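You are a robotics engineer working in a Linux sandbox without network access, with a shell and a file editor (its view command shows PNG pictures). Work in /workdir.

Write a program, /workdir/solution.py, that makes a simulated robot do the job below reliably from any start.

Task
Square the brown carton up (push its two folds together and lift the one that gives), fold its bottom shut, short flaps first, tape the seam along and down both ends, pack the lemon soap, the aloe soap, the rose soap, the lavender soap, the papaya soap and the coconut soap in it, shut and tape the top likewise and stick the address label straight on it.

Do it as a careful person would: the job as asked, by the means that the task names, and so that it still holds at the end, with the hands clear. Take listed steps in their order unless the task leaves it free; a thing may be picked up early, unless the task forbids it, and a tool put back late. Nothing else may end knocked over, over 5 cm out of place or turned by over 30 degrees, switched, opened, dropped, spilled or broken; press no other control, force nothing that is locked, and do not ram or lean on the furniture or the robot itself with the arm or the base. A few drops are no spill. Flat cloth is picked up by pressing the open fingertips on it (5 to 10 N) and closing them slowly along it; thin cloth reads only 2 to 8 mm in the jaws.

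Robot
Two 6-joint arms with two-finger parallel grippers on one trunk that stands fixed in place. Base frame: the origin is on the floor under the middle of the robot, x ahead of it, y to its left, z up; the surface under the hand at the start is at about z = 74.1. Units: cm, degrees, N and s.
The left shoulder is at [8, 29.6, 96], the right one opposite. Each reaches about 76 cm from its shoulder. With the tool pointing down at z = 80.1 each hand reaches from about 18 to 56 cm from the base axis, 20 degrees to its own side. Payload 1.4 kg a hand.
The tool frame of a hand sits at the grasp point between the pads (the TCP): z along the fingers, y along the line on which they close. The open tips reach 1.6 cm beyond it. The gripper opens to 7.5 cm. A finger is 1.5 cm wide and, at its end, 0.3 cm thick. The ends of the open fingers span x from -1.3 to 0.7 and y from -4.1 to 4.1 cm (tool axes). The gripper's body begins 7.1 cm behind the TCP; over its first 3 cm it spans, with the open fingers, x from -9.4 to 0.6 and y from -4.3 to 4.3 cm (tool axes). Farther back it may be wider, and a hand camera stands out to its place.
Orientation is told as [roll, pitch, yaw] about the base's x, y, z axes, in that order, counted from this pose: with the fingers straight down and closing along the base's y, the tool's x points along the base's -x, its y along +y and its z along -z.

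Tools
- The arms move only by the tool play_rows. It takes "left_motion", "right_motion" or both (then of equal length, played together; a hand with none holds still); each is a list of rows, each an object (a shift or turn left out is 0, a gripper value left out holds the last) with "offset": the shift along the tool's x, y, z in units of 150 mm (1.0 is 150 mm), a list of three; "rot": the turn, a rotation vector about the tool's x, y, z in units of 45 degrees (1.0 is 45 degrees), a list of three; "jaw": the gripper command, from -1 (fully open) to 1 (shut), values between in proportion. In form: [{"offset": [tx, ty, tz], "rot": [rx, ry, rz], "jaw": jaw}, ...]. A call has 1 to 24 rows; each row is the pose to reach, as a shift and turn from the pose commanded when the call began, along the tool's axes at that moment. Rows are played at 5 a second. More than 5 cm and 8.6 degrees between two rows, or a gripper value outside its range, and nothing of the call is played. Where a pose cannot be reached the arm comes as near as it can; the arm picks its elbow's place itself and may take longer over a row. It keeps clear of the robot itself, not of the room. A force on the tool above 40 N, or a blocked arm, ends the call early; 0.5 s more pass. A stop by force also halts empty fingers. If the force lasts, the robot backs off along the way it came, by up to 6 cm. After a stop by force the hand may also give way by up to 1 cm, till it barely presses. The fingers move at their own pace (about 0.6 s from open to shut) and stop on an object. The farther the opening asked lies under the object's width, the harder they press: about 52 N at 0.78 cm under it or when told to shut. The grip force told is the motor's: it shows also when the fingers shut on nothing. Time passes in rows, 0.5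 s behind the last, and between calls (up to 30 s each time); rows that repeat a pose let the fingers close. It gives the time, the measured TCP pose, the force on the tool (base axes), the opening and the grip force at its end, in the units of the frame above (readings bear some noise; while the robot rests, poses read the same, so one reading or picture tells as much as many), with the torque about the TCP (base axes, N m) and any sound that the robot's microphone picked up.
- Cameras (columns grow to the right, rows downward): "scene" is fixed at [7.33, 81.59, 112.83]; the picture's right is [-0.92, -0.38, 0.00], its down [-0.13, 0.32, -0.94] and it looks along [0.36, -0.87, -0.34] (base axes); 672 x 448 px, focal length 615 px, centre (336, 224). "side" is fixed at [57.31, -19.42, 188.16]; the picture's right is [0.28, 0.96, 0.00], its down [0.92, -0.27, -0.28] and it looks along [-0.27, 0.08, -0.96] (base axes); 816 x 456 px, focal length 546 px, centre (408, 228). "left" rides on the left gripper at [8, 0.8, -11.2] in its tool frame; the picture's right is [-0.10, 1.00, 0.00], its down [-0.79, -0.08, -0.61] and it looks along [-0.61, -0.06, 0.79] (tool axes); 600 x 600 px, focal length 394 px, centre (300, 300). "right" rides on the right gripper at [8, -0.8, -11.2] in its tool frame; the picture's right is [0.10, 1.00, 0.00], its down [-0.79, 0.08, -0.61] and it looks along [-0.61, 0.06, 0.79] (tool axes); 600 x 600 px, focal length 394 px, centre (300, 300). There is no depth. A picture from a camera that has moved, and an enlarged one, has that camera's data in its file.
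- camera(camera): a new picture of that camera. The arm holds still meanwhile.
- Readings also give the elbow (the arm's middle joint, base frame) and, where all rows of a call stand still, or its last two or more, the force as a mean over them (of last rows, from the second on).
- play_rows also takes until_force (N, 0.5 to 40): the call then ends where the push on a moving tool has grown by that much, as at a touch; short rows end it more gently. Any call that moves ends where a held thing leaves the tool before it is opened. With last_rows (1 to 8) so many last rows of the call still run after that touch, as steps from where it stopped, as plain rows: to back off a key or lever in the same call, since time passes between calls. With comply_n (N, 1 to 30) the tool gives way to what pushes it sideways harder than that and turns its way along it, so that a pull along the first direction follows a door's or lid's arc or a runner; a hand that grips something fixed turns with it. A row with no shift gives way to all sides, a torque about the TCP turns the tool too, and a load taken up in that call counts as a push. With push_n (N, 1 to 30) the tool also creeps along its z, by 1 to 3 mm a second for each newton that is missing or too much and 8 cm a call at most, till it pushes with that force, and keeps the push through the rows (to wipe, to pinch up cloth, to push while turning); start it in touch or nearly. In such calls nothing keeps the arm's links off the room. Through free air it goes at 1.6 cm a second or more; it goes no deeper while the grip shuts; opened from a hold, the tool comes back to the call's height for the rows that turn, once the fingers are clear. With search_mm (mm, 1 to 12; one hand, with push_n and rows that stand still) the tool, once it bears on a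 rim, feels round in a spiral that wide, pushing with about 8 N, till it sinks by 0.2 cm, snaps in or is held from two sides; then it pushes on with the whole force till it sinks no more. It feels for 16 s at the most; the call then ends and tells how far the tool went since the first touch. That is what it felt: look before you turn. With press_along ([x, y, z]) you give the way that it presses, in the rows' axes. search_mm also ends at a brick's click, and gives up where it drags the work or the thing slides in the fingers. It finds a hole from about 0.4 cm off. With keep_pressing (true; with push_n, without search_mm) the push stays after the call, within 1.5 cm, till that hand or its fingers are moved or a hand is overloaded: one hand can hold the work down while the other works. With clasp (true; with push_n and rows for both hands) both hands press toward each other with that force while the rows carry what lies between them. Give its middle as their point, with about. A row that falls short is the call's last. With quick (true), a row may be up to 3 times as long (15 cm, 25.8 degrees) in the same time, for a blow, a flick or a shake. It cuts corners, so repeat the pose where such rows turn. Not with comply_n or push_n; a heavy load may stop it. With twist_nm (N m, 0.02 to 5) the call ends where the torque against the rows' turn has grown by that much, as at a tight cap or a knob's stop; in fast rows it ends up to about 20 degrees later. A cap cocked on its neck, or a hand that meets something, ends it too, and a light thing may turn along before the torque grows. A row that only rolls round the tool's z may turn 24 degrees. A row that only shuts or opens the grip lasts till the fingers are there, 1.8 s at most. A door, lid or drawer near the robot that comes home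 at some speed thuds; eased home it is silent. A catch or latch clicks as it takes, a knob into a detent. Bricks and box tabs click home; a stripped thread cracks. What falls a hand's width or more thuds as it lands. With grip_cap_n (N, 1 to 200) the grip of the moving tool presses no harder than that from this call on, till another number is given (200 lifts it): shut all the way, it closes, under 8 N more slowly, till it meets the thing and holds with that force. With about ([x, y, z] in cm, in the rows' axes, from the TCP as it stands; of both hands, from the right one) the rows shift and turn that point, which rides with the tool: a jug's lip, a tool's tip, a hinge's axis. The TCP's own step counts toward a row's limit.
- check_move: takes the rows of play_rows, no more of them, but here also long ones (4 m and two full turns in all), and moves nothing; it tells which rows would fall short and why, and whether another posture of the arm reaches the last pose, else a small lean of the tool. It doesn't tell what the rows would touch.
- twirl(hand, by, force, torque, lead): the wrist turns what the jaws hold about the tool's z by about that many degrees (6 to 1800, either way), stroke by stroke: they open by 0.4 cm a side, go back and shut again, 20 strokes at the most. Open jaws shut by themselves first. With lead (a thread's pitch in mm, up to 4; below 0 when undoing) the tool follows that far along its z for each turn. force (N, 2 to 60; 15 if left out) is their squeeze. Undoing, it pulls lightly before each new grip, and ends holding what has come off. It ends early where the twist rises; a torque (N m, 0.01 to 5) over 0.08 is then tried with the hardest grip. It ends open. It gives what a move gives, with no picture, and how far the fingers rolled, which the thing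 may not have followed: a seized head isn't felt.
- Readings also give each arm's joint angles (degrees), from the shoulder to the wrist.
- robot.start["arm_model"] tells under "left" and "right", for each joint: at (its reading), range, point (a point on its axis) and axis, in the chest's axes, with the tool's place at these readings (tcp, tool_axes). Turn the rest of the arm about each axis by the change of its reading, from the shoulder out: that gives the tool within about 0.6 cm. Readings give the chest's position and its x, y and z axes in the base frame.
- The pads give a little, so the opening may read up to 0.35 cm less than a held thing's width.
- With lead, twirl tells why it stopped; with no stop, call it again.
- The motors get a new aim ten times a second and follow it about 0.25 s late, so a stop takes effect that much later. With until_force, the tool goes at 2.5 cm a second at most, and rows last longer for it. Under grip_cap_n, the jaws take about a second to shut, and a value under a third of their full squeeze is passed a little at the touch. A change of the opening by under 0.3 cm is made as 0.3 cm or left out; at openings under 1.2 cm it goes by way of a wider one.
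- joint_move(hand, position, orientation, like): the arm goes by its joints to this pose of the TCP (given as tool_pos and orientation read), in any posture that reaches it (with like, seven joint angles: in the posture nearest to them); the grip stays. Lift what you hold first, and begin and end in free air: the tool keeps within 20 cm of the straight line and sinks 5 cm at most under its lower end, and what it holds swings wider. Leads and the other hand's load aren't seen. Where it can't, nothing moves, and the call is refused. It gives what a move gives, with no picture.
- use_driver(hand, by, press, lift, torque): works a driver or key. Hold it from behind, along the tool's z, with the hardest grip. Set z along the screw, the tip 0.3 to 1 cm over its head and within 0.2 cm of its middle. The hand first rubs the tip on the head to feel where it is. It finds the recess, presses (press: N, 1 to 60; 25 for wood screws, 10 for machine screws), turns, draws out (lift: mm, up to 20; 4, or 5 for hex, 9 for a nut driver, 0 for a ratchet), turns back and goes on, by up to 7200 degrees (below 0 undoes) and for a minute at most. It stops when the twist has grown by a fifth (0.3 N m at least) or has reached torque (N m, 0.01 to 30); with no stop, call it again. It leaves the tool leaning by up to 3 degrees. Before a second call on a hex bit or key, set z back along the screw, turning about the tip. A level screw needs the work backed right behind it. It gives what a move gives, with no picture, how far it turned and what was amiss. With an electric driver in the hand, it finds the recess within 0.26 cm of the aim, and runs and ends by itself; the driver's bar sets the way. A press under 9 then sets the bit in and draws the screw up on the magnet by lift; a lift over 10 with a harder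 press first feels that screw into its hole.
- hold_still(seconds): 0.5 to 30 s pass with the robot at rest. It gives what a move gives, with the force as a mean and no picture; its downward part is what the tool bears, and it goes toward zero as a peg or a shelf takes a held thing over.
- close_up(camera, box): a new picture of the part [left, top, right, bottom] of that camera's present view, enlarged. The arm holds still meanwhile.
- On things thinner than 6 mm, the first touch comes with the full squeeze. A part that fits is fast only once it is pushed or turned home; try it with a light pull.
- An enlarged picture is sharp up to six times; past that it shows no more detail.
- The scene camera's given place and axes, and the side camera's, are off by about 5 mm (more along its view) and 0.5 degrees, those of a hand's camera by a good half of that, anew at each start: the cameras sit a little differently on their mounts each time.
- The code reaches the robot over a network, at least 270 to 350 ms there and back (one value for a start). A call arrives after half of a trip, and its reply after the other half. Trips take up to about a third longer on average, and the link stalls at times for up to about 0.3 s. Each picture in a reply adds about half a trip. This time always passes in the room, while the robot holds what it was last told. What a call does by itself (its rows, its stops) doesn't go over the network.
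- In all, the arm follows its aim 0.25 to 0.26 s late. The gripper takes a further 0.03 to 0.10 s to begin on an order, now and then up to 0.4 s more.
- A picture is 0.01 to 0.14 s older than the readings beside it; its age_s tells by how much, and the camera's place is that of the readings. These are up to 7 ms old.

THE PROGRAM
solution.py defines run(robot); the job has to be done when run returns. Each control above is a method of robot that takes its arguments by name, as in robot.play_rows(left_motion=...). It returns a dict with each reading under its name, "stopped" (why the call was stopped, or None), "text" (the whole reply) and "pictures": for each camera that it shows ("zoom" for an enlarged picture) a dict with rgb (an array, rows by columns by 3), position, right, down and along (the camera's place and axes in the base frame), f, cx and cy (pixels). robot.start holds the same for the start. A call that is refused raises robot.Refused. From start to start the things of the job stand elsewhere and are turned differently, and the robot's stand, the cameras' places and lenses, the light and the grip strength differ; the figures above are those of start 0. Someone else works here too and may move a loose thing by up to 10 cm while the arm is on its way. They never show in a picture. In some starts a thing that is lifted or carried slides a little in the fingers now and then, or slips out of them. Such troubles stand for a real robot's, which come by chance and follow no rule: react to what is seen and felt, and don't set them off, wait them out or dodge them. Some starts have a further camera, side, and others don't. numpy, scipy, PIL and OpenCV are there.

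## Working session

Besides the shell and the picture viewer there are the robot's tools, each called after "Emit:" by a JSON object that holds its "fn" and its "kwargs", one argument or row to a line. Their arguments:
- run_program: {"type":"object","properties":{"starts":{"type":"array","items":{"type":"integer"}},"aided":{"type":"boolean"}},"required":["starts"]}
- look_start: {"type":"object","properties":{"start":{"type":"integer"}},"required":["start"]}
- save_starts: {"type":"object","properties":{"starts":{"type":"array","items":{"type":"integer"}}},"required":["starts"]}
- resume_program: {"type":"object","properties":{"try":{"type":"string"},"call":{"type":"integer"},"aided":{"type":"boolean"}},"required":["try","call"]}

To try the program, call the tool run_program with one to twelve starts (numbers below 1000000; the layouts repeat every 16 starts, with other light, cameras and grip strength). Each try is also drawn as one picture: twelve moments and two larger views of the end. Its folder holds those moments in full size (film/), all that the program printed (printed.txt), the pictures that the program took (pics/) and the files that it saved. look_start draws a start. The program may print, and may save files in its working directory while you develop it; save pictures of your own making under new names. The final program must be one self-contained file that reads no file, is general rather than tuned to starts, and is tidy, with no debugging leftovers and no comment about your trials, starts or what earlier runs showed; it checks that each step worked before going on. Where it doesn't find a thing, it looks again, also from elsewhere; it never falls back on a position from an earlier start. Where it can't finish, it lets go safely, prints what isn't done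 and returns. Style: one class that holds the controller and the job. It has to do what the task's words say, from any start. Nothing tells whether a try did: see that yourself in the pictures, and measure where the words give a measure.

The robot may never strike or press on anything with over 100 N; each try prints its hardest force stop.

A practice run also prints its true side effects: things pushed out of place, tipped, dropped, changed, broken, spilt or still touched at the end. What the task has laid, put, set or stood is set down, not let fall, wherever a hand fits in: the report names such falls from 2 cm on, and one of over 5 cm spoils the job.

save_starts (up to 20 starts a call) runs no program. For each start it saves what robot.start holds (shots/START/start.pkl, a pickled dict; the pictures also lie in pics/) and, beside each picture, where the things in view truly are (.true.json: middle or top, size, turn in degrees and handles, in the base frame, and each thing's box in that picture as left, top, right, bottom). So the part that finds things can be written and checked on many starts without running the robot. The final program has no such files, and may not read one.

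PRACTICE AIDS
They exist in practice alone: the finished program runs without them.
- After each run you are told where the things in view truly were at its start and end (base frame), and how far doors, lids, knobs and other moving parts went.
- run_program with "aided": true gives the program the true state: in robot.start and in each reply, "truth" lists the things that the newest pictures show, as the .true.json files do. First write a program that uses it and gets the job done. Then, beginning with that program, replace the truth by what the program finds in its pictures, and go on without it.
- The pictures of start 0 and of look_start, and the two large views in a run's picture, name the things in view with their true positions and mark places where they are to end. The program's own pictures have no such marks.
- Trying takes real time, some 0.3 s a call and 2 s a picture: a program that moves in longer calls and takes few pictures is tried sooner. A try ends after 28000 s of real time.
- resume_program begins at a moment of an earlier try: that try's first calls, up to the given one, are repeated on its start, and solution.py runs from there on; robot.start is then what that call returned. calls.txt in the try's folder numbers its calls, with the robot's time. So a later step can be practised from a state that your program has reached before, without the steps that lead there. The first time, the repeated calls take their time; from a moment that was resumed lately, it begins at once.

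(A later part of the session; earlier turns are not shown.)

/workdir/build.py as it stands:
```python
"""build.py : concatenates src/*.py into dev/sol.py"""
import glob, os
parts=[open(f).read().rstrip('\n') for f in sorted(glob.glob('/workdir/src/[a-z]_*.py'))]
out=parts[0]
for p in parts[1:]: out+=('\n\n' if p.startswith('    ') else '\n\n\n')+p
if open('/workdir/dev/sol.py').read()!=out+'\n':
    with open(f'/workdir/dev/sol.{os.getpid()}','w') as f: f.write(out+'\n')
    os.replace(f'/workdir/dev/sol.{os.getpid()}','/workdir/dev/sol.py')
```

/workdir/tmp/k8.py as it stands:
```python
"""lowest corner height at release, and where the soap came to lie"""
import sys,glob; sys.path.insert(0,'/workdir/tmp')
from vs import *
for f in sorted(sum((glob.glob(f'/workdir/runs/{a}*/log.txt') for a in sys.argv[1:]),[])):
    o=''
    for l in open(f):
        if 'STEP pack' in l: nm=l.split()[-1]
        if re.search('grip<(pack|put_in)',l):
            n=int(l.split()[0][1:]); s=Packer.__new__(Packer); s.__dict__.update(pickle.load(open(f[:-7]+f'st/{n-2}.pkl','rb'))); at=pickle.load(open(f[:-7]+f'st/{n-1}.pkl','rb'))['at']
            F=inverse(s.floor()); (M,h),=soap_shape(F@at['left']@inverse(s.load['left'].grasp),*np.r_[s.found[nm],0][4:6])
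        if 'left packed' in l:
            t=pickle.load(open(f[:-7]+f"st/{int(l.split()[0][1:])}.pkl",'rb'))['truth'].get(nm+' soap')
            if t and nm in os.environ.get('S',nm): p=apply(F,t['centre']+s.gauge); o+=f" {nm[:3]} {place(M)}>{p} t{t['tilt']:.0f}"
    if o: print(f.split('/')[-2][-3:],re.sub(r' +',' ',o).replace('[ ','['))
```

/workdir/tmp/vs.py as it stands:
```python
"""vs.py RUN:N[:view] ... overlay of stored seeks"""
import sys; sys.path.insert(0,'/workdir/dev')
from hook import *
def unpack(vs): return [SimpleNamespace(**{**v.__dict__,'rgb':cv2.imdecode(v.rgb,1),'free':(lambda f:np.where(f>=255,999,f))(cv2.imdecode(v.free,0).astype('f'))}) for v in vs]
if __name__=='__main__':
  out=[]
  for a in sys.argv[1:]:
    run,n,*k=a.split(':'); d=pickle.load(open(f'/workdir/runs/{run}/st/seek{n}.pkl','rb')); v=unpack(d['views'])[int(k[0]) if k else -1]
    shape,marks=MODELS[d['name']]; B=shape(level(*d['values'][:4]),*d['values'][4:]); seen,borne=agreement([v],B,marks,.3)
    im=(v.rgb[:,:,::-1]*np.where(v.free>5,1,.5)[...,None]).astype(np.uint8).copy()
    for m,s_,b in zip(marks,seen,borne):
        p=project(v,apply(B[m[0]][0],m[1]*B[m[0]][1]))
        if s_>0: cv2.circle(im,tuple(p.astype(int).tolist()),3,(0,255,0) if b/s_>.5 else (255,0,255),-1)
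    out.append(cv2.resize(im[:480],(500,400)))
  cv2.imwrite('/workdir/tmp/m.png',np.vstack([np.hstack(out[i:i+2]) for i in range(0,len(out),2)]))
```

```bash
cd /workdir && cat src/h_flaps.py src/k_soaps.py src/l_label.py
```

```text
    # Flaps

    def plan_pinch(self, hand, wall, cartons, shears, angles, other=None):
        """The best grip on an upper flap, in the flap's frame, for taking it through these states."""
        self.opening[hand] = 0
        flaps, end = self.flaps.tolist(), self.upper()
        flaps[end][wall] = angles
        panels = [part for name, part in carton_blocks(cartons, shears, flaps).items() if name != (end, wall)]
        frames = cartons @ flap_frame(wall, end, angles, shears)
        other = self.rest(OTHER[hand])[None] if other is None else other

        def cost(*values):
            return (self.risk(hand, frames @ pinch(*values), self.room(), panels, other) + np.abs(values[1][:, 0]) / 60
                    + self.risk(hand, frames[[0, -1]] @ pinch(*values) @ shift(z=-6), self.room(), other=other[[0, -1]]))

        values, risk = search(cost, [(2.5 - half_span(wall), half_span(wall) - 2.5), (-78, 78), (-1, 1)])
        self.log('pinch', hand, wall, self.why(hand, frames @ pinch(*values), other, panels), values, round(risk, 1))
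        return pinch(*values)

    def take_flap(self, hand, wall, grasp):
        tool = self.carton @ flap_frame(wall, self.upper(), self.flaps[self.upper(), wall], self.shear) @ grasp
        self.travel(hand, tool @ shift(z=-6), 4)
        self.check_carton([hand])
        self.steer({hand: tool @ shift(z=vec(-5, 0))})
        self.grip(hand, 0)
        if not self.holds(hand, BOARD):
            raise RuntimeError("the fingers missed the flap")

    def leave_flap(self, hand):
        self.aim[hand] = self.at[hand]
        self.grip(hand, 4)
        self.move({hand: self.aim[hand] @ shift(z=-6.5)})

    def drag(self, spot):
        """The left hand draws the open carton to a spot by the nearer long flap."""
        cartons, wall = self.rolled(0, spot, 4), min(LONG, key=lambda wall: place(self.carton @ wall_frame(wall))[0])
        angles = np.full(4, self.flaps[self.upper(), wall])
        grasp = self.plan_pinch("left", wall, cartons, self.shear, angles)
        self.travel("right", self.rest("right"))
        self.take_flap("left", wall, grasp)
        tools = cartons @ flap_frame(wall, self.upper(), angles, self.shear) @ grasp
        self.move({"left": tools}, step=1.0, bend=3)
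        self.settle({"left": tools[-1]}, tries=1)
        self.carton = cartons[-1]
        self.leave_flap("left")

    def start_flap(self, hand, wall):
        self.travel(OTHER[hand], self.rest(OTHER[hand]))
        self.twist_flap(hand, wall, 55)

    def twist_flap(self, hand, wall, angle):
        """Twists an upper flap inward. A push on a crease that is still stiff would only shear or shove the carton."""
        end = self.upper()
        bends = np.linspace(self.flaps[end, wall], angle, 10)
        grasp = self.plan_pinch(hand, wall, self.carton, self.shear, bends[::3], self.at[OTHER[hand]][None])
        self.take_flap(hand, wall, grasp)
        tools = self.carton @ flap_frame(wall, end, bends, self.shear) @ grasp
        self.move({hand: tools}, bend=5)
        self.settle({hand: tools[-1]}, within=0.5, tries=1)
        self.shot('scene', tag='twisted')
        self.wait(3)
        self.move({hand: tools[:4:-1]})
        self.flaps[end, wall] = 0.55 * angle
        self.leave_flap(hand)

    def share_out(self, walls):
        """Which hand takes which of two opposite walls."""
        leftward = [place(self.carton @ wall_frame(wall))[1] for wall in walls]
        return {"right": walls[np.argmin(leftward)], "left": walls[np.argmax(leftward)]}

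    def plan_fold(self, hand, end, wall, angle, alongs, other, keep_out=()):
        """How a fingertip, somewhere between two places along a flap, bends it to an angle."""
        self.opening[hand] = 0
        rest, share = self.flaps[end, wall], np.linspace(0, 1, 10)
        angles = np.r_[rest - 12, np.linspace(rest - 18, angle, 9)]
        frames = self.carton @ flap_frame(wall, end, angles, self.shear)
        faces, radius = frames[:, :3, 1], np.r_[10, np.interp(angles[1:], [45, 90], [5.6, 5.2])]
        moment = np.clip(0.07 * (angles - rest), 0, np.interp(angles, [0, 150], [1.7, 3])) * half_span(wall)
        forces = (moment / radius)[:, None] * faces
        flaps = self.flaps.tolist()
        flaps[end][wall] = np.maximum(angles, max(rest, 35))
        panels = carton_blocks(self.carton, self.shear, flaps)
        touched = [panels.pop((end, wall)), panels.pop((end, (wall + 2) % 4)), panels.pop(wall)]
        blocks = [*self.room(), *panels.values(), *keep_out]

        def way(along, *values):
            lean_x, lean_y, yaw = (mix(first, first + change, share) for first, change in zip(values[:3], values[3:]))
            return fingertip(apply(frames, vec(along, -BOARD - 0.3, radius)), lean_x, lean_y, outward(hand, place(self.carton)) + yaw)

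        def leaving(tools):
            return shift(z=3) @ tools[..., 6, :, :] @ shift(z=-3)

        def cost(*values):
            tools = way(*values)
            strained = np.maximum(6 - arm_joints(hand, np.array([pressing(hand, tools[:, -1], forces[-1]), leaving(tools)]))[1].min(0), 0)
            glancing = np.maximum(np.interp(angles, [-20, 60], [-0.65, 0.35]) - (tools[..., :3, 2] * faces).sum(-1), 0).max(-1)
            return (self.risk(hand, tools, blocks, touched, other, 1.5) + 20 * glancing + (strained / 3)**2
                    + norm(vec(*values[4:]))[:, 0] / 30 + ((vec(*values[:3])[:, 0] / vec(8, 50, 50))**2).sum(-1))

        values, risk = search(cost, [alongs] + [(-size, size) for size in (45, 45, 105, 30, 30, 15)])
        self.log('fold', hand, wall, values, round(risk, 1))
        tools = way(*values)
        return SimpleNamespace(end=end, wall=wall, angles=angles, along=values[0], tools=tools,
                               aims=pressing(hand, tools, forces), back=[*tools[:5:-1], leaving(tools)])

    def plan_pair(self, end, walls, angles, alongs, keep_out=()):
        """How both hands bend two opposite flaps, in line with each other so that the carton stays put."""
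        walls = self.share_out(walls)
        across = half_span(walls["right"] + 1)
        for_left = block(self.carton @ flap_frame(walls["right"], end, 0, self.shear), (-4, 4), (across + 1, across + 9), (0, 22))
        right = self.plan_fold("right", end, walls["right"], angles["right"], alongs, self.rest("left"), [for_left, *keep_out])
        left = self.plan_fold("left", end, walls["left"], angles["left"], (-right.along,) * 2, right.tools)
        return {"right": right, "left": left}

    def fold(self, plans, seconds):
        for hand, plan in plans.items():
            self.travel(hand, plan.tools[0])
        self.check_carton(plans)
        self.steer({hand: plan.tools[1:] for hand, plan in plans.items()}, {hand: plan.aims[1:] for hand, plan in plans.items()},
                   within=0.8, most=6)
        self.shot('scene', tag='bent')
        self.wait(seconds)
        for plan in plans.values():
            self.flaps[plan.end, plan.wall] = plan.angles[-1]

    def unfold(self, plans):
        """Lets bent flaps spring back as far as they will, and lifts the fingers off them."""
        self.move({hand: plan.back for hand, plan in plans.items()})
        for plan in plans.values():
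            self.flaps[plan.end, plan.wall] = 0.6 * plan.angles[-1]

    def crease(self, walls, angle, seconds):
        plans = self.plan_pair(self.upper(), walls, dict.fromkeys(SIDE, angle), (4 - half_span(walls[0]), half_span(walls[0]) - 4))
        self.fold(plans, seconds)
        self.unfold(plans)

    def tuck_top(self):
        """Folds the short top flaps in, and a long one over them.

        The right flap meets the soaps before it is bent enough to stay, so it is held down meanwhile.
        """
        walls = self.share_out(LONG)
        long_flap = self.carton @ flap_frame(walls["left"], TOP, 0)
        sweep = block(long_flap, (-LENGTH / 2, LENGTH / 2), (0, FLAP - 1), (0, FLAP - 1))
        away = -np.sign(apply(inverse(self.carton @ flap_frame(self.share_out(SHORT)["right"], TOP, 0)), place(long_flap))[0])
        plans = self.plan_pair(TOP, SHORT, {"left": 158, "right": 114}, sorted(away * vec(2.5, 4.5)), [sweep])
        self.fold(plans, 15)
        self.move({"right": pressing("right", plans["right"].tools[-1], -12 * Z)}, step=1)
        self.unfold({"left": plans["left"]})
        self.shot('side', tag='short')
        self.twist_flap("left", walls["left"], 62)
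        self.unfold({"right": plans["right"]})
    # Soaps

    def floor(self):
        """A frame in the middle of the upright carton's floor: x to the left."""
        return self.carton @ turn(z=180 * (self.carton[1, 0] < 0)) @ shift(z=BOARD - HALF_HEIGHT)

    def slot(self, name):
        """Where a soap belongs: two rows from the carton's right end, and one on top, all clear of the left top flap."""
        row, column = divmod(SOAPS.index(name), 2)
        first, second, half = (soap_shape(pose(), *self.found[soap][4:])[0][1] for soap in (*SOAPS[column:4:2], name))
        along = (half[0] + 1.4, 2 * first[0] + half[0] + 3, 2 * first[0] + 1.5)[row] - LENGTH / 2
        return self.floor() @ shift(along, (half[1] + 0.8) * (2 * column - 1), half[2] + (0, 0.6, 2 * max(first[2], second[2]))[row])

    def plan_carry(self, name, goal, walls=()):
        """The grasp for taking a soap, the tool's pose for putting it at a goal between walls, and their risk."""
        soap, half = self.furniture[name][0]
        self.opening["left"] = 2 * half[1] + 1
        under = block(soap, (-20, 20), (-20, 20), (-9, -half[2]))
        blocks = self.room("soap board", *SOAPS) + self.panels(*((BOTTOM, wall) for wall in range(4)))

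        def ends(along, lean, side, flip, pitch, roll):
            grasp = fingertip(vec(along, 0, 1.2 - half[2] + np.abs(lean) / 70 + np.abs(side) / 35), lean, 0, 0)
            tilted = shift(z=half[0] * np.abs(sind(pitch)) + half[1] * np.abs(sind(roll))) @ turn(roll, pitch)
            return soap @ turn(z=180 * (flip > 0)) @ turn(x=side) @ grasp, goal @ tilted @ turn(z=180) @ grasp

        def cost(*values):
            take, put = ends(*values)
            return (self.risk("left", np.concatenate([take, self.lifted("left", take)], 1), blocks, [under, *self.room(name)], clear=1.5)
                    + 2 * self.risk("left", put, [] if walls else blocks, walls, clear=1.2)
                    + ((vec(*values)[:, 0] / vec(4, 25, 10, 99, 12, 9))**2).sum(-1))

        values, risk = search(cost, [(1.1 - half[0], 0)] + [(-size, size) for size in (46, 20, 1, 15, 12)], 400, 8)
        self.log('carry', name, values, round(risk, 1))
        (take,), (put,) = ends(*values[:, None])
        return inverse(self.frame(name)) @ take, put, risk

    def spare_spot(self, name):
        """A free place on the table, in easy reach, for a soap."""
        soap, half = self.furniture[name][0]
        blocks, edge = self.room(name) + self.panels(), self.frame("table edge")

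        def cost(x, y):
            point = vec(x, y, self.table + 1)
            tight = np.maximum(7 - np.minimum(block_gaps(point, blocks), apply(inverse(edge), point)[..., 0]), 0)
            return (tight**2 + ((np.hypot(x - 6, y - 30) - 42) / 4)**2 + norm(point - place(soap)) / 20)[:, 0]

        spot = search(cost, [(20, 60), (5, 55)])[0]
        return level(*spot, self.table + half[2], outward("left", spot) + 180)

    def take_soap(self, name, grasp):
        self.pick_up("left", name, grasp, 2 * self.furniture[name][0][1][1], SOAP_BALLS, SOAP_WEIGHT)
        self.move({"left": self.lifted("left", self.frame(name) @ grasp)})

    def pack(self, name):
        """Puts a soap into the carton, or just nearer, if it can't be taken as the carton needs."""
        self.travel("right", self.rest("right"))
        walls = [block(self.floor() @ wall_frame(wall), (-15, 15), (-9, 0), (0, 2 * HALF_HEIGHT + FLAP - 0.5)) for wall in range(4)]
        grasp, put, risk = self.plan_carry(name, self.slot(name), walls)
        if risk > 5 + 15 * self.tried(self.pack):
            grasp, put, _ = self.plan_carry(name, self.spare_spot(name))
            self.take_soap(name, grasp)
            self.carry_to("left", put @ inverse(grasp))
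        else:
            self.take_soap(name, grasp)
            self.put_in(name, put)

    def put_in(self, name, put):
        """The hand barely fits in, so its body passes the right flap's edge first and its camera the left one after that."""
        floor, tries = self.floor(), self.tried(self.pack)

        def carton_stays():
            self.glance_at_carton(["left"])
            return np.dot(apart(floor, self.floor()), (1, 0.15)) < 1.5 + tries

        entry = floor @ fingertip(vec(vec(0, 2, -0.6), 0, vec(23, 9.5, 7)), vec(-25, 3, 3), 0, 180)
        way = np.array([*entry[:2 + (name in SOAPS[:2])], shift(z=3.3) @ put, put])
        self.travel("left", way[0])
        self.check_carton(["left"])
        try:
            self.steer({"left": way[:2]})
            if not carton_stays():
                raise RuntimeError("the carton has moved")
            self.steer({"left": way[2:]})
            if name in SOAPS[2:4]:
                way[-2:] = pose(place(way[-2:]) - 1.8 * floor[:3, 0] - 0.7 * Z, turn(*5 * floor[:3, 1]) @ put)
                self.move({"left": way[-1]}, step=0.6)
        except RuntimeError as trouble:
            print(f"pack: {trouble}")
            self.aim["left"] = self.at["left"]
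        height = place(self.at["left"])[2]
        if not self.lost("left") and height < place(put)[2] + min(2 * tries, 3 if name in SOAPS[4:] else 4) and carton_stays():
            self.load["left"] = NO_LOAD
            self.grip("left", self.width["left"] + 0.9)
            self.packed.append(name)
        self.move({"left": way[(place(way[1:-1])[:, 2] > height).sum()::-1]}, step=1.5)
        if name not in self.packed:
            raise RuntimeError(f"the {name} soap isn't in its place")
        self.shot('left', tag='packed')
    # The label

    def label_place(self):
        """In the middle of the near top flap, as the leaflet shows it."""
        return self.seam() @ shift(y=3.9)

    def laying(self, along, up):
        """The right tool's pose for holding the label over its place."""
        return self.label_place() @ label_grip(along, up, 32, self.label_aside)

    def take_label(self):
        """Bends up the end that sticks out of the feeder, pinches it and draws the label off."""
        def peeling(pitch, aside):
            along = vec(-4, -2, 0, 0, -3, -7, -7) + 2.3 * (1 - cosd(pitch)) * vec(0, 0, 0.8, 1, 1, 1, 1)
            up = vec(0.6, 0.3, 0.2, 0, 0.5, 5, 12) + 2.3 * sind(pitch) * vec(0, 0, 0, 1, 1, 0, 0)
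            return self.frame("label") @ label_grip(along, up, pitch + vec(0, 0, 0, 0, 0, 5, 10), aside)

        def cost(pitch, aside):
            self.label_aside = aside
            tools = np.concatenate([peeling(pitch, aside), self.laying(vec(2, 0, -4), vec(10, 1, 2))], 1)
            return self.risk("right", tools, self.room("label") + [self.top()], other=self.rest("left")) + (pitch + aside)[:, 0] / 20

        self.travel("right", self.viewpoint("right", place(self.frame("label")), 24, (-20, 0)), 3.5)
        self.check_thing("label", "right")
        values, risk = search(cost, [(22, 55), (0, 45)], 60, 4)
        self.log('label', values, round(risk, 1))
        tools, self.label_aside = peeling(*values), values[1]
        self.travel("right", tools[0])
        self.steer({"right": tools[:4]}, step=0.6)
        self.grip("right", 0)
        self.move({"right": tools[4:]}, step=0.6)
        self.take_up("right", "label", label_grip(0, 0, *values), HANGING_LABEL, 0)
        self.shot('scene', place(self.at["right"]), 12, 'label')
        self.shot('right', tag='label')

    def check_label_grip(self):
        """Sees whether the label hangs from the fingers, and allows for it if it has turned in them."""
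        def label(x, y, pitch, aside):
            return self.at["right"] @ inverse(label_grip(0, 0, pitch, aside)) @ shift(x, y)

        guess = 0, 0, -11, self.label_aside
        target = place(label(*guess))
        self.travel("left", self.viewpoint("left", target, 32, 22 * self.seam()[:2, 0]), 0)
        views = [self.see(camera, target, 12) for camera in ("left", *self.fixed)]
        values, quality = fit(views, lambda *at: label_shape(label(*at)), paper_marks(), guess, (1.3, 1.3, 4, 15))
        self.held('label', values - guess, quality, views, None)
        if quality > 0.8:
            self.label_aside = values[3]

    def lay_label(self):
        """Lets the label's free end down on its place; the left hand presses it on, and the right lets go."""
        goal = self.label_place()
        self.travel("right", self.laying(2.2, 10))
        self.check_label_grip()
        self.move({"right": self.laying(2.2, 10)})
        self.load["right"] = NO_LOAD
        stance = self.plan_touch("left", apply(goal, [(9, 0, 5), (0, 0, 0), (-4, -2, 2)]), -6 * Z, self.laying(vec(2, 0, -8), vec(10, 1, 8)))

        def dab(*spots):
            for spot in spots:
                tool = pose(apply(goal, (*spot, 0))) @ stance
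                self.move({"left": [shift(z=2) @ self.at["left"], shift(z=2) @ tool, pressing("left", tool, -6 * Z)]}, step=1)

        self.travel("left", pose(apply(goal, (9, 0, 5))) @ stance)
        self.check_carton(["left"])
        self.settle({"right": self.laying(2.2, 10)})
        self.shot('right', tag='label')
        self.steer({"right": self.laying(vec(2.2, 1.7, 0.6, 0), vec(8, 5, 3, 0.8))}, step=0.8)
        dab((4, 0), (0, 0))
        self.grip("right", 1.3)
        self.move({"right": self.laying(-4, 1.5)}, step=0.5)
        self.move({"right": self.laying(-4, 4)})
        self.travel("right", self.rest("right"))
        dab((-4, 2), (-4, -2), (4, -2), (4, 2))
        self.move({"left": shift(z=4) @ self.at["left"]})
        self.shot('scene', place(goal), 12, 'label')

    def stick_label(self):
        if self.load["right"] is NO_LOAD:
            self.take_label()
        self.lay_label()
        self.look_at_carton()
        goal = self.label_place()
        self.seek("label", [self.see(hand) for hand in SIDE], (*place(goal), heading(goal)), (8, 8, 0.3, 40))
        self.labelled = True
        if abs(wrap(self.found["label"][3] - heading(goal))) > 6:
            print("The label is on, but crooked.")
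```

```bash
cd /workdir && sed -n 257,326p runs/090_start100/log.txt | cut -c1-230; cat dev/hook.py | sed -n 1,200p | grep -n "def gun_log" -A14
```

```text
#310 STEP tape 0
#311 t778 travel<pick_up |R [32.2 -44.8 86.7] e[-0.2 0.6 0.1] F[1 1 1] w5.5  
#312 SEEK gun [ 30.1 -46.6  79.3  32.1] q1.00 err[-0.4  0.1  0.1] 0.1
#313 t781 steer<pick_up |R [32.2 -45.5 82.5] e[0.3 -0.1 0.5] F[0 0 1] w5.5  
#314 t783 settle<steer |R [32. -45.4 81.9] e[0.3 -0. 0.4] F[0 0 0] w5.5  
#315 t784 steer<pick_up |R [32. -45.5 80.3] e[0.2 -0.1 0.5] F[0 0 2] w5.5  
#316 t786 pick_up<take_gun |R [32. -45.5 79. ] e[0.2 -0.1 0.4] F[1 0 1] w5.5  
#317 t788 grip<pick_up |R [32. -45.4 78.9] e[0.2 -0.1 0.4] F[0 0 1] w2.2  
#318 t790 pick_up<take_gun |R [31.8 -45.2 81. ] e[-0.2 0.2 -0.5] F[0 0 -5] w2.2  
#319 t793 tape<attempt |R [32.1 -45.3 92.9] e[0.1 0.2 -0.6] F[0 0 -6] w2.2  
#320 t800 travel<tape |L [36.1 -5.9 103.2] e[-0.1 0.5 -0.1] F[-1 0 -1] w7.5  
#323 FIT q0.89 C[ 39.7 -10.5  88.4] u132 z[  0.    0.  -57.3] sh90 bot[47 98 50 92] top[0 0 0 0] err[-0.3  0.3  0.1] 0.8 sh0 f[]
#324 t805 settle<tape |L [36.1 -6.5 103.2] e[-0.2 0.5 -0.1] F[0 2 -1] w7.5  
#325 t810 tape<attempt |L [35.1 -5.5 94.8] e[4. -5. 7.9] F[-2 4 17] w7.5  
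#328 FIT q0.85 C[ 39.7 -10.4  88.4] u132 z[  0.    0.  -57.3] sh90 bot[90 90 90 90] top[0 0 0 0] err[-0.3  0.3  0.1] 0.7 sh0 f[]
#330 t822 travel<tape |R [56.5 -28.9 117.4] e[-0.2 -0.3 -0.1] F[-2 1 -6] w2.2  
#331 t823 tape<attempt |R [56.7 -28.8 116.1] e[-0. -0.2 0.6] F[-1 -1 -4] w2.2  
#332 HELD gun [-0.3  0.   0.  -0.8] q0.97 [-0.   0.6  0.2] [-0.3  0.6 -0.1]
#333 t826 tape<attempt |R [56.8 -28.8 108.6] e[-0. -0.1 0.8] F[0 0 -4] w2.2  
#334 t828 settle<tape |R [56.8 -28.8 107.8] e[0. -0.2 0.8] F[2 0 -3] w2.2  
#335 GUN [-14.6  -5.  110.    0.    0. ] roller [-14.8  -0.1  -4.7] believed [-14.7  -0.   -5. ] slope 110 axis [ 1.8 -1.1] carton moved [ 0.3 -0.4 -0.1] 0
#336 t834 roll<tape |R [55.2 -27. 109. ] e[3.3 -3.5 0.4] F[5 -4 -6] w2.2 |L [35.3 -5.5 94.8] e[3.2 -4. 7.9] F[-4 5 20] w7.5  ; rip, rip
#337 GUN [-12.6  -2.5 110.    7.    1. ] roller [-12.6   0.2  -3.5] believed [-11.3   0.6  -3.1] slope 110 axis [ 1.5 -0.2] carton moved [ 0.2 -0.4 -0.1] 0
#338 t836 roll<tape |R [55.3 -27. 109.6] e[3.4 -3.5 0.3] F[5 -5 -5] w2.2 |L [35.3 -5.5 94.8] e[3.2 -4. 7.9] F[-3 5 19] w7.5  
#339 GUN [-12.6  -1.9 110.    7.    1. ] roller [-12.5   0.2  -2.8] believed [-11.3   0.6  -2.5] slope 111 axis [ 1.5 -0. ] carton moved [ 0.2 -0.4 -0.1] 0
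#340 t839 roll<round_edge |R [53. -24.2 114.5] e[1.2 -1. 1.5] F[1 -1 -3] w2.2 |L [35.2 -5.5 94.7] e[4.1 -5.1 8.3] F[-3 4 20] w7.5  ; rip
#341 GUN [-12.2  -1.  102.    3.    2. ] roller [-8.9 -0.1  0.9] believed [-10.7  -0.5   0.7] slope 108 axis [-2.5 -1.8] carton moved [ 0.2 -0.4 -0.1] 0
#342 GUN [-12.2  -1.  102.    3.    2. ] roller [-8.8  0.   0.9] believed [-10.7  -0.5   0.7] slope 108 axis [-2.5 -1.8] carton moved [ 0.2 -0.4 -0.1] 0
#343 t843 roll<round_edge |R [51.5 -22.8 116.1] e[0.2 -0.2 -0.5] F[0 0 -4] w2.2 |L [35.2 -5.5 94.7] e[4.5 -5.6 8.5] F[-3 4 18] w7.5  
#344 GUN [-12.1   1.   96.    1.    2. ] roller [-10.9  -0.5   1.7] believed [-10.8  -0.2   1.6] slope 98 axis [ 0.9 -1.9] carton moved [ 0.2 -0.4 -0.1] 0
#345 GUN [-12.1   1.   96.    1.    2. ] roller [-10.9  -0.5   1.7] believed [-10.8  -0.2   1.6] slope 98 axis [ 0.9 -1.9] carton moved [ 0.2 -0.4 -0.1] 0
#346 t847 roll<round_edge |R [49. -19.8 116.8] e[0.4 -0.1 0.4] F[0 0 -4] w2.2 |L [35.2 -5.5 94.7] e[4.5 -5.6 8.5] F[-3 2 20] w7.5  
#347 GUN [-10.3   1.3  90.    1.    0.5] roller [-9.4 -0.8  1.8] believed [-9.3 -0.3  1.7] slope 92 axis [ 2. -2.] carton moved [ 0.2 -0.4 -0.1] 0
#348 GUN [-10.3   1.3  90.    1.    0.5] roller [-9.4 -0.8  1.8] believed [-9.3 -0.3  1.7] slope 92 axis [ 2. -2.] carton moved [ 0.2 -0.4 -0.1] 0
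#350 t856 roll<lay_tape |R [39.2 -9.2 115.2] e[1.4 -0. 5.7] F[0 0 2] w2.2 |L [35.2 -5.4 94.7] e[4.7 -5.7 8.6] F[-2 3 19] w7.5  ; rip, rip, rip
#351 GUN [-4.6  1.2 65.   0.5 -6. ] roller [-4.6  0.2  0.8] believed [-4.4  0.6  0.5] slope 66 axis [0.5 0.1] carton moved [ 0.2 -0.4 -0.1] 0
  !! gap arms 0.8
#352 t860 tape<attempt |L [32.6 -2.3 98.4] e[0.5 -0.3 0.2] F[1 0 1] w7.5  
touch left [-24.9 -41.7  98.4] 3.4
#353 t866 travel<tape |L [39. -0.8 98.4] e[-0.3 0. 0.3] F[-1 1 0] w0.0  
#354 t868 settle<tape |L [39.3 -0.9 98.1] e[-0.4 0. 0.2] F[-1 0 0] w0.0  
#355 t871 tape<attempt |L [39.4 -0.7 94.9] e[-0. -1.7 5.8] F[-1 0 11] w0.0  
#357 t880 roll<lay_tape |R [22.4 9.1 109.8] e[0.2 -0.4 -0.4] F[0 -1 -4] w2.2 |L [39.4 -0.7 94.7] e[-0.1 -2.7 8. ] F[0 -1 17] w0.0  ; rip, rip, rip; rip
#358 GUN [11.4  1.2 40.   1.  -3. ] roller [12.5 -0.2 -0.8] believed [12.3  0.1 -0.7] slope 42 axis [-2.5  1.1] carton moved [ 0.2 -0.4 -0.1] 0
#359 t882 roll<round_edge |R [21.4 10. 109.9] e[0.1 -0.4 -0.4] F[1 -1 -4] w2.2 |L [39.4 -0.8 94.7] e[-0.1 -2.8 8. ] F[-2 1 16] w0.0  
#360 GUN [13.2  0.3 40.   0.5 -0.5] roller [13.6 -0.2 -0.6] believed [13.4  0.1 -0.4] slope 41 axis [-2.1  0.1] carton moved [ 0.2 -0.4 -0.1] 0
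#361 GUN [13.2  0.3 40.   0.5 -0.5] roller [13.6 -0.2 -0.6] believed [13.4  0.1 -0.4] slope 41 axis [-2.1  0.1] carton moved [ 0.2 -0.4 -0.1] 0
#362 t886 roll<round_edge |R [21.6 10.2 108.8] e[0. -0. 0.6] F[1 -1 -3] w2.2 |L [39.4 -0.8 94.7] e[0. -2.8 8. ] F[0 0 16] w0.0  
#363 GUN [13.1 -1.5 40.   0.  -1. ] roller [13.5 -0.5 -1.5] believed [13.4 -0.1 -1.5] slope 40 axis [-1.1 -0.9] carton moved [ 0.2 -0.4 -0.1] 0
#364 GUN [13.1 -1.5 40.   0.  -1. ] roller [13.5 -0.5 -1.5] believed [13.4 -0.1 -1.5] slope 40 axis [-1.1 -0.9] carton moved [ 0.2 -0.4 -0.1] 0
#365 t891 roll<lay_tape |R [22. 9.1 105.3] e[-2. 2.8 1.7] F[-4 4 -4] w2.2 |L [37.8 0. 94.7] e[-0.3 -3. 8.2] F[-2 0 17] w0.0  ; rip, rip
#366 GUN [12.6 -4.1 40.  -7.  -2. ] roller [12.4  0.5 -4.4] believed [11.5  1.3 -4.2] slope 40 axis [0.9 0. ] carton moved [ 0.4 -0.5 -0.1] 1
#367 t895 roll<<genexpr> |R [26.3 4.4 108.6] e[-1.7 2.7 0. ] F[-4 3 -5] w2.2 |L [37.8 0.1 94.7] e[-0.3 -2.9 8.2] F[-2 -1 15] w0.0  ; snap
#368 GUN [13.3 -3.5 60.  -7.   0. ] roller [12.8  0.4 -4.5] believed [ 9.7  1.8 -4.2] slope 55 axis [4.2 1.9] carton moved [ 1.6 -1.9 -0.1] 4
#368 TROUBLE the roller has left its track
#368 STEP recover
#369 t899 withdraw<free_hand |R [22.6 1.3 114. ] e[0.1 -0.1 -0.7] F[0 -1 -6] w2.2  
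#371 t908 travel<carry_to |R [32.3 -45.7 91.1] e[0.6 -0.1 0.7] F[0 0 -4] w2.2  
#372 t910 set_down<carry_to |R [32.1 -45.7 82.1] e[0.3 -0.1 0.7] F[2 0 -3] w2.2  
#373 t911 settle<set_down |R [31.6 -45.6 81.3] e[0.2 -0.1 0.6] F[0 0 -4] w2.2  
#374 t913 set_down<carry_to |R [31.9 -45.7 79. ] e[0.6 -0.3 0.9] F[-1 0 -1] w2.2  
#375 t914 set_down<carry_to |R [31.9 -45.8 79. ] e[0.1 -0.2 0. ] F[1 -1 -2] w2.2  
#376 t917 grip<set_down |R [31.9 -45.8 78.9] e[0.1 -0.2 0. ] F[0 0 0] w5.5  
#377 t919 set_down<carry_to |R [31.6 -45.3 85.9] e[-0.2 0.2 -0.5] F[0 0 0] w5.5  
#378 SEEK gun [ 30.1 -46.7  79.3  32.1] q1.00 err[-0.3  0.3  0.1] 0.1
#379 t922 withdraw<free_hand |L [36.3 0.5 97.4] e[0.1 -0.3 -0.2] F[3 0 0] w0.0  
#380 t925 travel<look_at_carton |R [31. -29.6 101.9] e[0.1 -0.4 -0.2] F[1 0 1] w5.5  
#381 t928 travel<look_at_carton |L [34.9 10.8 101.2] e[0.2 -0. -0.1] F[1 1 -1] w0.0  
#385 FIT q0.86 C[ 41.2 -11.9  88.4] u136 z[  0.    0.  -57.3] sh90 bot[88 104 88 91] top[0 0 0 0] err[-0.1  0.5  0.1] 0.5 sh0 f[-2.  8. -3. -4.]
#385 STEP drag
176:    def gun_log(s,track):
177-        if s.dry: s.heard+='rip'+' snap'*(tuple(track[0]) in CUTS); return
178-        if not s.truth: return
179-        S=s.seam(); log=s.log; s.log=lambda *a:0; s.shot('scene',apply(S,(track[-1][0],0,0)),12,'tape'); del s.log
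180-        st=s.true_carton(); old=s.carton; s.carton=st[0]; T=s.seam(); s.carton=old
181-        g=inverse(T)@s.true_gun()@shift(.45,.15)
182-        s.log(f'#{s.n} GUN',vec(*track[-1]),'roller',apply(g,ROLLER),'believed',apply(inverse(S)@s.at['right']@inverse(s.load['right'].grasp),ROLLER),'slope',round(atan2d(-g[2,0],-g[0,0])),'axis',g[[0,2],2]*57,'carton moved',place(T)+s.gauge-place(S),round(heading(T)-heading(S)))
```

View /workdir/runs/090_start100/film.png

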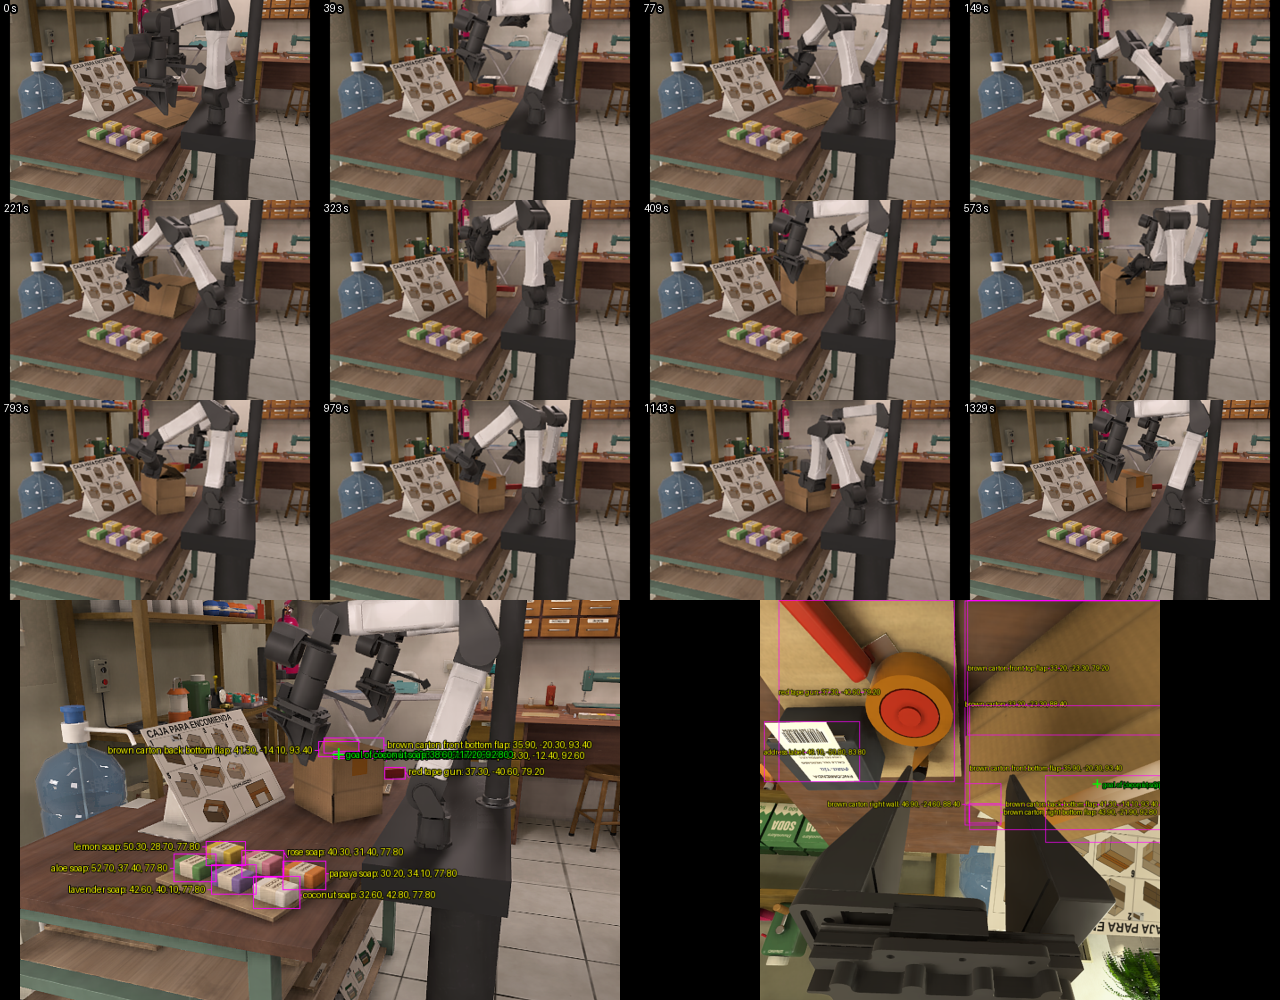

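```bash
cd /workdir && for s in 98 101 97 99; do echo == $s; grep -n -B7 "TROUBLE the fingers" runs/090_start$s/log.txt | cut -c1-170; done
```

```text
== 98
429-#494 SEEK lemon [55.5 43.5 79.2 64.8  4.7  0. ] q1.00 err[-0.1  0.1  0.1] 0.8
430-#495 t1195 steer<pick_up |L [54.5 41.6 82.6] e[-0.2 -0.1 0.5] F[-1 0 1] w6.7  
431-#496 t1196 settle<steer |L [54.7 41.7 82.2] e[-0.2 -0.2 0.5] F[-2 0 0] w6.7  
432-#497 t1198 steer<pick_up |L [55.2 41.7 81.2] e[0.4 -0.2 1.2] F[0 0 1] w6.7  
433-#498 t1199 settle<steer |L [55.1 41.7 81.1] e[0.8 -0.2 1.9] F[-1 0 5] w6.7  
434-#499 t1200 settle<steer |L [55.1 41.9 81.1] e[1.2 -0. 2.6] F[2 0 9] w6.7  
435-#500 t1202 pick_up<take_soap |L [55.1 42. 81. ] e[1.2 0. 4.4] F[0 -2 15] w6.7  
436:#500 TROUBLE the fingers don't get down round the lemon
--
451-#519 SEEK lemon [  52.5   43.5   79.1   63.3    4.7 -137.6] q1.00 err[-0.1  0.   0.1] 0.3
452-#520 t1260 steer<pick_up |L [51.7 41.8 82.9] e[0.1 -0. 0.8] F[0 0 1] w6.7  
453-#521 t1261 settle<steer |L [51.7 41.9 81.9] e[0.1 -0. 0.7] F[0 0 1] w6.7  
454-#522 t1263 steer<pick_up |L [51.7 41.9 81.2] e[0.1 -0. 1.5] F[-2 0 4] w6.7  
455-#523 t1264 settle<steer |L [51.6 41.8 81.1] e[0.1 -0. 2.4] F[-2 -2 8] w6.7  
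456-#524 t1265 settle<steer |L [51.7 41.8 81.1] e[0.2 -0. 2.8] F[-1 -1 8] w6.7  
457-#525 t1267 pick_up<take_soap |L [52. 41.8 81. ] e[0.5 -0. 4.8] F[-3 -3 16] w6.7  
458:#525 TROUBLE the fingers don't get down round the lemon
== 101
447-#514 SEEK lemon [ 60.2  28.3  79.2 -90.    4.4   0. ] q1.00 err[-0.  -0.3  0.3] -2.0
448-#515 t1239 steer<pick_up |L [59.5 31.2 82.9] e[-0.5 0.2 0.4] F[-3 0 0] w6.5  
449-#516 t1240 settle<steer |L [60.2 31.1 82.4] e[-0.3 0.2 0.3] F[-2 0 0] w6.5  
450-#517 t1242 steer<pick_up |L [60.4 31.2 81.5] e[0.1 0.2 1. ] F[1 0 4] w6.5  
451-#518 t1243 settle<steer |L [60.4 31.2 81.5] e[0.6 0.4 1.8] F[3 0 6] w6.5  
452-#519 t1245 settle<steer |L [60.4 31.2 81.5] e[1. 0.4 2.5] F[0 1 5] w6.5  
453-#520 t1247 pick_up<take_soap |L [60.3 31.2 81.4] e[1. 0.4 4.4] F[-1 1 14] w6.5  
454:#520 TROUBLE the fingers don't get down round the lemon
== 97
507-#589 t1372 travel<pick_up |L [49.3 38.3 86.4] e[-0.2 -0. 0.1] F[-3 0 0] w6.8  
508-#590 SEEK lavender [ 52.4  37.7  78.7 -11.6   4.8   0. ] q0.99 err[-0.1  0.1 -0.2] -0.6
509-#591 t1374 steer<pick_up |L [49.5 38.2 82.5] e[0.1 0.2 0.6] F[0 1 0] w6.8  
510-#592 t1376 settle<steer |L [49.4 38. 81.6] e[0.1 0.1 0.5] F[0 1 0] w6.8  
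511-#593 t1377 steer<pick_up |L [49.5 38. 80.1] e[0.2 0. 0.5] F[0 0 0] w6.8  
512-#594 t1379 pick_up<take_soap |L [49.5 38. 78.9] e[0.2 0. 0.6] F[1 -1 0] w6.8  
513-#595 t1381 grip<pick_up |L [49.4 38. 78.6] e[0.1 0. 0.3] F[1 0 0] w0.0  
514:#595 TROUBLE the fingers missed the lavender
== 99
573-#669 t1518 travel<pick_up |L [40.4 45. 86.4] e[-0.2 -0.2 0.4] F[-2 -1 0] w6.9  
574-#670 SEEK coconut [42.9 45.3 78.8  4.4  4.8  0. ] q0.94 err[-0.1 -0.1 -0.1] -0.6
575-#671 t1520 steer<pick_up |L [40.9 45.2 82.3] e[0.2 0.1 0.8] F[0 0 0] w6.9  
576-#672 t1522 settle<steer |L [40.7 45. 81.4] e[0.1 -0. 0.6] F[-2 0 0] w6.9  
577-#673 t1523 steer<pick_up |L [40.9 45. 79.9] e[0.3 -0. 0.7] F[0 1 0] w6.9  
578-#674 t1525 pick_up<take_soap |L [40.9 45.1 78.6] e[0.3 0.1 0.7] F[0 0 2] w6.9  
579-#675 t1527 grip<pick_up |L [40.8 45. 78.4] e[0.2 -0. 0.6] F[0 0 0] w0.0  
580:#675 TROUBLE the fingers missed the coconut
```

```bash
cd /workdir && grep -h "HELD label" runs/090_*/log.txt | cut -c1-120; S="rose lavender papaya coconut" python3 tmp/k8.py 090 | cut -c1-150; grep -h "cover" runs/090_*/log.txt | tr '\n' ' '
```

```text
#1034 HELD label [-0.   0.1  0.5 -0. ] q0.93 
#973 HELD label [-0.4 -0.   1.2 -0.7] q0.99 
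#962 HELD label [-0.1 -0.1 -0.7  1.1] q0.96 
#971 HELD label [-0.3  0.1  0.6  0.1] q0.95 
#1047 HELD label [ 0.1  0.  -1.1  0.2] q0.98 
#984 HELD label [-0.1  0.1 -1.4 -0.3] q0.97 
101  ros [0.3 -3.1 2.6]>[0.5 -3.4 1.2] t3 lav [2. 3.2 3.5]>[2.2 3.2 1.3] t5 pap [-2.8 -3.2 4.7]>[-1.9 -3. 4.2] t1 coc [-2.6 3. 5.5]>[-2.4 2.7 4.2] t2
t95  ros [2.3 -3.4 3.1]>[2.7 -3.6 1.4] t5 lav [2.5 3.1 3.4]>[2.8 3. 1.4] t5 pap [-2.1 -3.2 5.4]>[-1.7 -3.3 4.2] t0 coc [-2.4 3.3 5.5]>[-2. 3.7 4.2] t0
t96  ros [0.4 -3.1 3. ]>[0.8 -3.4 1.3] t4 lav [2. 2.8 3.3]>[2.4 2.7 1.4] t5 pap [-3.1 -2.9 5.2]>[-2.9 -2.9 4.3] t3 coc [-2.7 3. 5.5]>[-2.2 3. 4.3] t2
t97  ros [1.9 -3.1 3.3]>[2.2 -3.1 1.4] t4 lav [2.4 3.1 3.7]>[2.6 2.9 1.4] t5 pap [-2.5 -3.2 5.3]>[-2.4 -3. 4.4] t0 coc [-2.2 3. 5.2]>[-2.1 2.9 4.4] t2
t98  ros [1.4 -3.2 3.6]>[1.7 -3.6 1.4] t4 lav [1.5 2.9 3.4]>[1.9 2.7 1.4] t4 pap [-2. -3.3 5.1]>[-1.8 -3.5 4.4] t1 coc [-2.5 3.2 5.1]>[-2.3 3.2 4.4] t
t99  ros [2.2 -3.1 3.1]>[2.4 -3.1 1.5] t5 lav [2.8 3.2 3.2]>[3.3 3.5 1.5] t0 pap [-2.5 -3.1 5.4]>[-2.5 -3.2 4.7] t0 coc [-2.3 3.2 5.5]>[-2.2 3. 4.7] t
#368 STEP recover #394 STEP recover #412 STEP recover #426 STEP recover #444 STEP recover #459 STEP recover #477 STEP recover #496 STEP recover #511 STEP recover cover 62.5 #520 STEP recover cover 69.75 cover 60.5 cover 62.25 cover 83.5 cover 84.25 cover 64.0 #595 STEP recover cover 63.5 cover 72.5 #500 STEP recover #525 STEP recover cover 54.25 cover 72.5 #675 STEP recover cover 73.75 
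```

```bash
cd /workdir && sed -n 420,428p runs/090_start98/log.txt | cut -c1-170; sed -n 437,450p runs/090_start98/log.txt | cut -c1-170;  sed -n 459,485p runs/090_start98/log.txt | cut -c1-170; grep "SEEK" runs/090_start98/log.txt | sed -n 6,12p | cut -c1-120;  sed -n 455,475p runs/090_start101/log.txt | grep "SEEK" | cut -c1-170
```

```text
#483 t1160 grip<leave_flap |L [23.1 0.3 91.5] e[0.1 -0. -0. ] F[0 -1 0] w4.0  
#484 t1162 leave_flap<drag |L [23. 0.6 97. ] e[0.1 -0. -1. ] F[0 0 -1] w4.0  
#485 t1168 travel<look_at_carton |R [20.4 -12.5 107.8] e[-0. -0.3 -0.5] F[0 0 0] w0.0  
#487 t1175 travel<look_at_carton |L [26.7 20.4 100.6] e[-0. -0.1 -0.3] F[1 1 1] w4.0  
#491 FIT q0.79 C[34.7  0.1 80.4] u134 z[ 0.  -0.  57.3] sh88 bot[90 90 90 90] top[-0 -0 0 -2] err[-0.1  0.1  0.2] 0.4 sh1 f[-0.  0. -1. -3.]
#491 STEP pack lemon
#492 t1187 travel<pack |R [28.7 -32.2 101.2] e[-0.5 -0.2 -0.2] F[0 0 1] w0.0  
carry lemon [-1.1 16.5  0.4 -0.4  4.  -6.8] 3.4
#493 t1192 travel<pick_up |L [53.4 41.5 87.1] e[-0.1 -0. 0.4] F[-3 -1 -1] w6.7  
#500 STEP recover
#501 t1204 withdraw<free_hand |R [27.8 -32.2 106.6] e[-0.1 -0. -0.2] F[0 0 0] w0.0  
#502 t1206 withdraw<free_hand |L [54. 40.5 87.6] e[-0.2 0.1 -1.1] F[0 0 0] w6.7  
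#503 t1211 travel<look_for |L [42.1 54.8 97. ] e[0.1 -0. -0.6] F[1 2 0] w0.0  
#506 t1223 travel<look_for |L [44.3 31. 96.8] e[0.1 0.1 -0.5] F[1 0 -1] w0.0  
#508 t1226 travel<look_for |L [51.4 39.3 103.8] e[-0.2 0.1 0.5] F[-3 1 -1] w0.0  
#509 SEEK lemon [  52.3   43.5   79.    63.3    4.7 -137.6] q0.98 err[-0.3 -0.  -0.1] 0.3
#510 t1233 travel<look_at_carton |R [27.1 -20.4 101.2] e[0.1 -0. -0.1] F[0 1 0] w0.0  
#512 t1242 travel<look_at_carton |L [26.7 20.7 100.8] e[-0. 0. -0.1] F[2 1 0] w0.0  
#516 FIT q0.80 C[34.8 -0.2 80.4] u134 z[ 0.  -0.  57.3] sh88 bot[90 90 90 90] top[-0 -1 1 0] err[-0.  -0.1  0.2] 0.5 sh1 f[ 0. -1.  0. -0.]
#516 STEP pack lemon
#517 t1253 travel<pack |R [29.1 -32. 101.3] e[-0. 0. -0.1] F[0 -1 0] w0.0  
carry lemon [-1.1 16.9 -1.6 -0.9  3.8 -6.8] 3.5
#518 t1257 travel<pick_up |L [50.7 41.7 86.9] e[-0.4 -0. 0.3] F[-2 1 -1] w6.7  
#525 STEP recover
#526 t1270 withdraw<free_hand |R [27.9 -31.9 106.8] e[-0.1 0.1 -0.2] F[0 0 -2] w0.0  
#527 t1272 withdraw<free_hand |L [51.7 40.2 87.2] e[0.2 -0.1 1.1] F[0 0 -1] w6.7  
#528 t1277 travel<look_for |L [42.7 47. 102.3] e[0.2 -0.2 1.5] F[0 0 1] w0.0  
#530 t1281 travel<look_for |L [41.5 30.2 98.7] e[0.2 -0.3 1.2] F[2 -1 0] w0.0  
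#532 t1284 travel<look_for |L [48.2 38.1 104.9] e[-0.3 -0.2 2.1] F[-1 0 -1] w0.0  
#533 SEEK lemon [  52.7   43.2   79.    65.     4.7 -141.3] q0.98 err[-0.3  0.  -0.1] 0.0
#534 t1292 travel<look_at_carton |R [27.1 -20.4 100.6] e[0.1 -0. -0.1] F[0 0 2] w0.0  
#536 t1301 travel<look_at_carton |L [26.7 20. 102. ] e[-0.1 -0.1 0.9] F[0 1 1] w0.0  
#540 FIT q0.79 C[34.8 -0.2 80.4] u134 z[ 0.  -0.  57.3] sh88 bot[90 90 90 90] top[0 -1 1 0] err[-0.  -0.1  0.2] 0.4 sh1 f[ 0. -0. -0. -0.]
#540 STEP pack lemon
#541 t1312 travel<pack |R [29. -32. 101.1] e[-0.1 0. -0.3] F[-1 0 -2] w0.0  
carry lemon [-1.4 15.8  0.9 -1.   2.9 -7.1] 3.4
#542 t1316 travel<pick_up |L [51.7 40.9 89. ] e[0.3 -0.2 2.5] F[-4 0 0] w6.7  
#543 SEEK lemon [  52.9   43.3   79.1   65.9    4.7 -141.3] q1.00 err[-0.1  0.1  0.1] 0.9
#544 t1320 steer<pick_up |L [53. 41.1 85. ] e[0.9 -0.2 2.9] F[1 0 0] w6.7  
#545 t1322 settle<steer |L [52.3 41.2 83.1] e[1. -0.2 2.9] F[0 0 0] w6.7  
#546 t1323 settle<steer |L [52.3 41.2 83. ] e[1. -0.2 2.8] F[0 0 0] w6.7  
#547 t1324 steer<pick_up |L [52.6 41.2 81.8] e[1.1 -0.1 2.9] F[0 0 0] w6.7  
#548 t1325 settle<steer |L [52.2 41.2 81. ] e[1. -0.2 2.6] F[0 0 0] w6.7  
#549 t1327 settle<steer |L [52.2 41.2 81. ] e[0.9 -0.2 2.7] F[1 0 0] w6.7  
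#550 t1328 pick_up<take_soap |L [52.5 41.3 79.2] e[1.2 -0.2 2.8] F[0 0 1] w6.7  
#551 t1331 grip<pick_up |L [52.3 41.3 79.1] e[1. -0.1 2.8] F[-1 -1 2] w4.7  
#552 t1333 pick_up<take_soap |L [52.4 41.2 82.6] e[0.3 -0.1 1. ] F[0 1 -2] w4.7  
#553 t1335 take_soap<pack |L [51.8 41. 87.6] e[0.2 -0.1 1. ] F[0 0 -1] w4.7  
#554 t1340 travel<put_in |L [33.8 0.1 100.8] e[-0.3 -0.4 0.8] F[2 -1 0] w4.7  
#557 FIT q0.86 C[34.8 -0.2 80.4] u134 z[ 0.  -0.  57.3] sh88 bot[90 90 90 90] top[0 -1 1 0] err[-0.  -0.1  0.2] 0.1 sh1 f[]
#61 SEEK lemon [55.3 43.5 79.2 63.6  4.7  0. ] q0.88 err[-0.2  0.1  0.1] -0.4
#61 SEEK aloe [47.6 47.3 79.2 62.5  4.6  0. ] q0.89 err[-0.2  0.1  0.1] -1.5
#61 SEEK rose [51.  34.4 79.1 63.4  4.7  0. ] q0.95 err[-0.2  0.1 -0. ] -0.6
#61 SEEK lavender [43.2 38.2 79.1 64.5  4.7  0. ] q0.94 err[-0.2  0.1  0.1] 0.5
#61 SEEK papaya [46.5 25.3 79.1 63.3  4.8  0. ] q0.92 err[-0.1 -0.   0. ] -0.7
#61 SEEK coconut [38.8 29.  79.1 65.   4.7  0. ] q0.94 err[-0.1 -0.   0.1] 1.0
#61 SEEK soap board [ 47.5  37.   76.1 -26.   20.2  29.9] q0.82 
#530 SEEK lemon [ 57.4  28.   78.9 -90.7   4.5   0.9] q0.98 err[ 0.1  0.  -0. ] -0.7
#541 SEEK lemon [ 57.3  27.7  79.2 -90.7   4.4   0.9] q0.99 err[ 0.  -0.2  0.3] -0.7
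```

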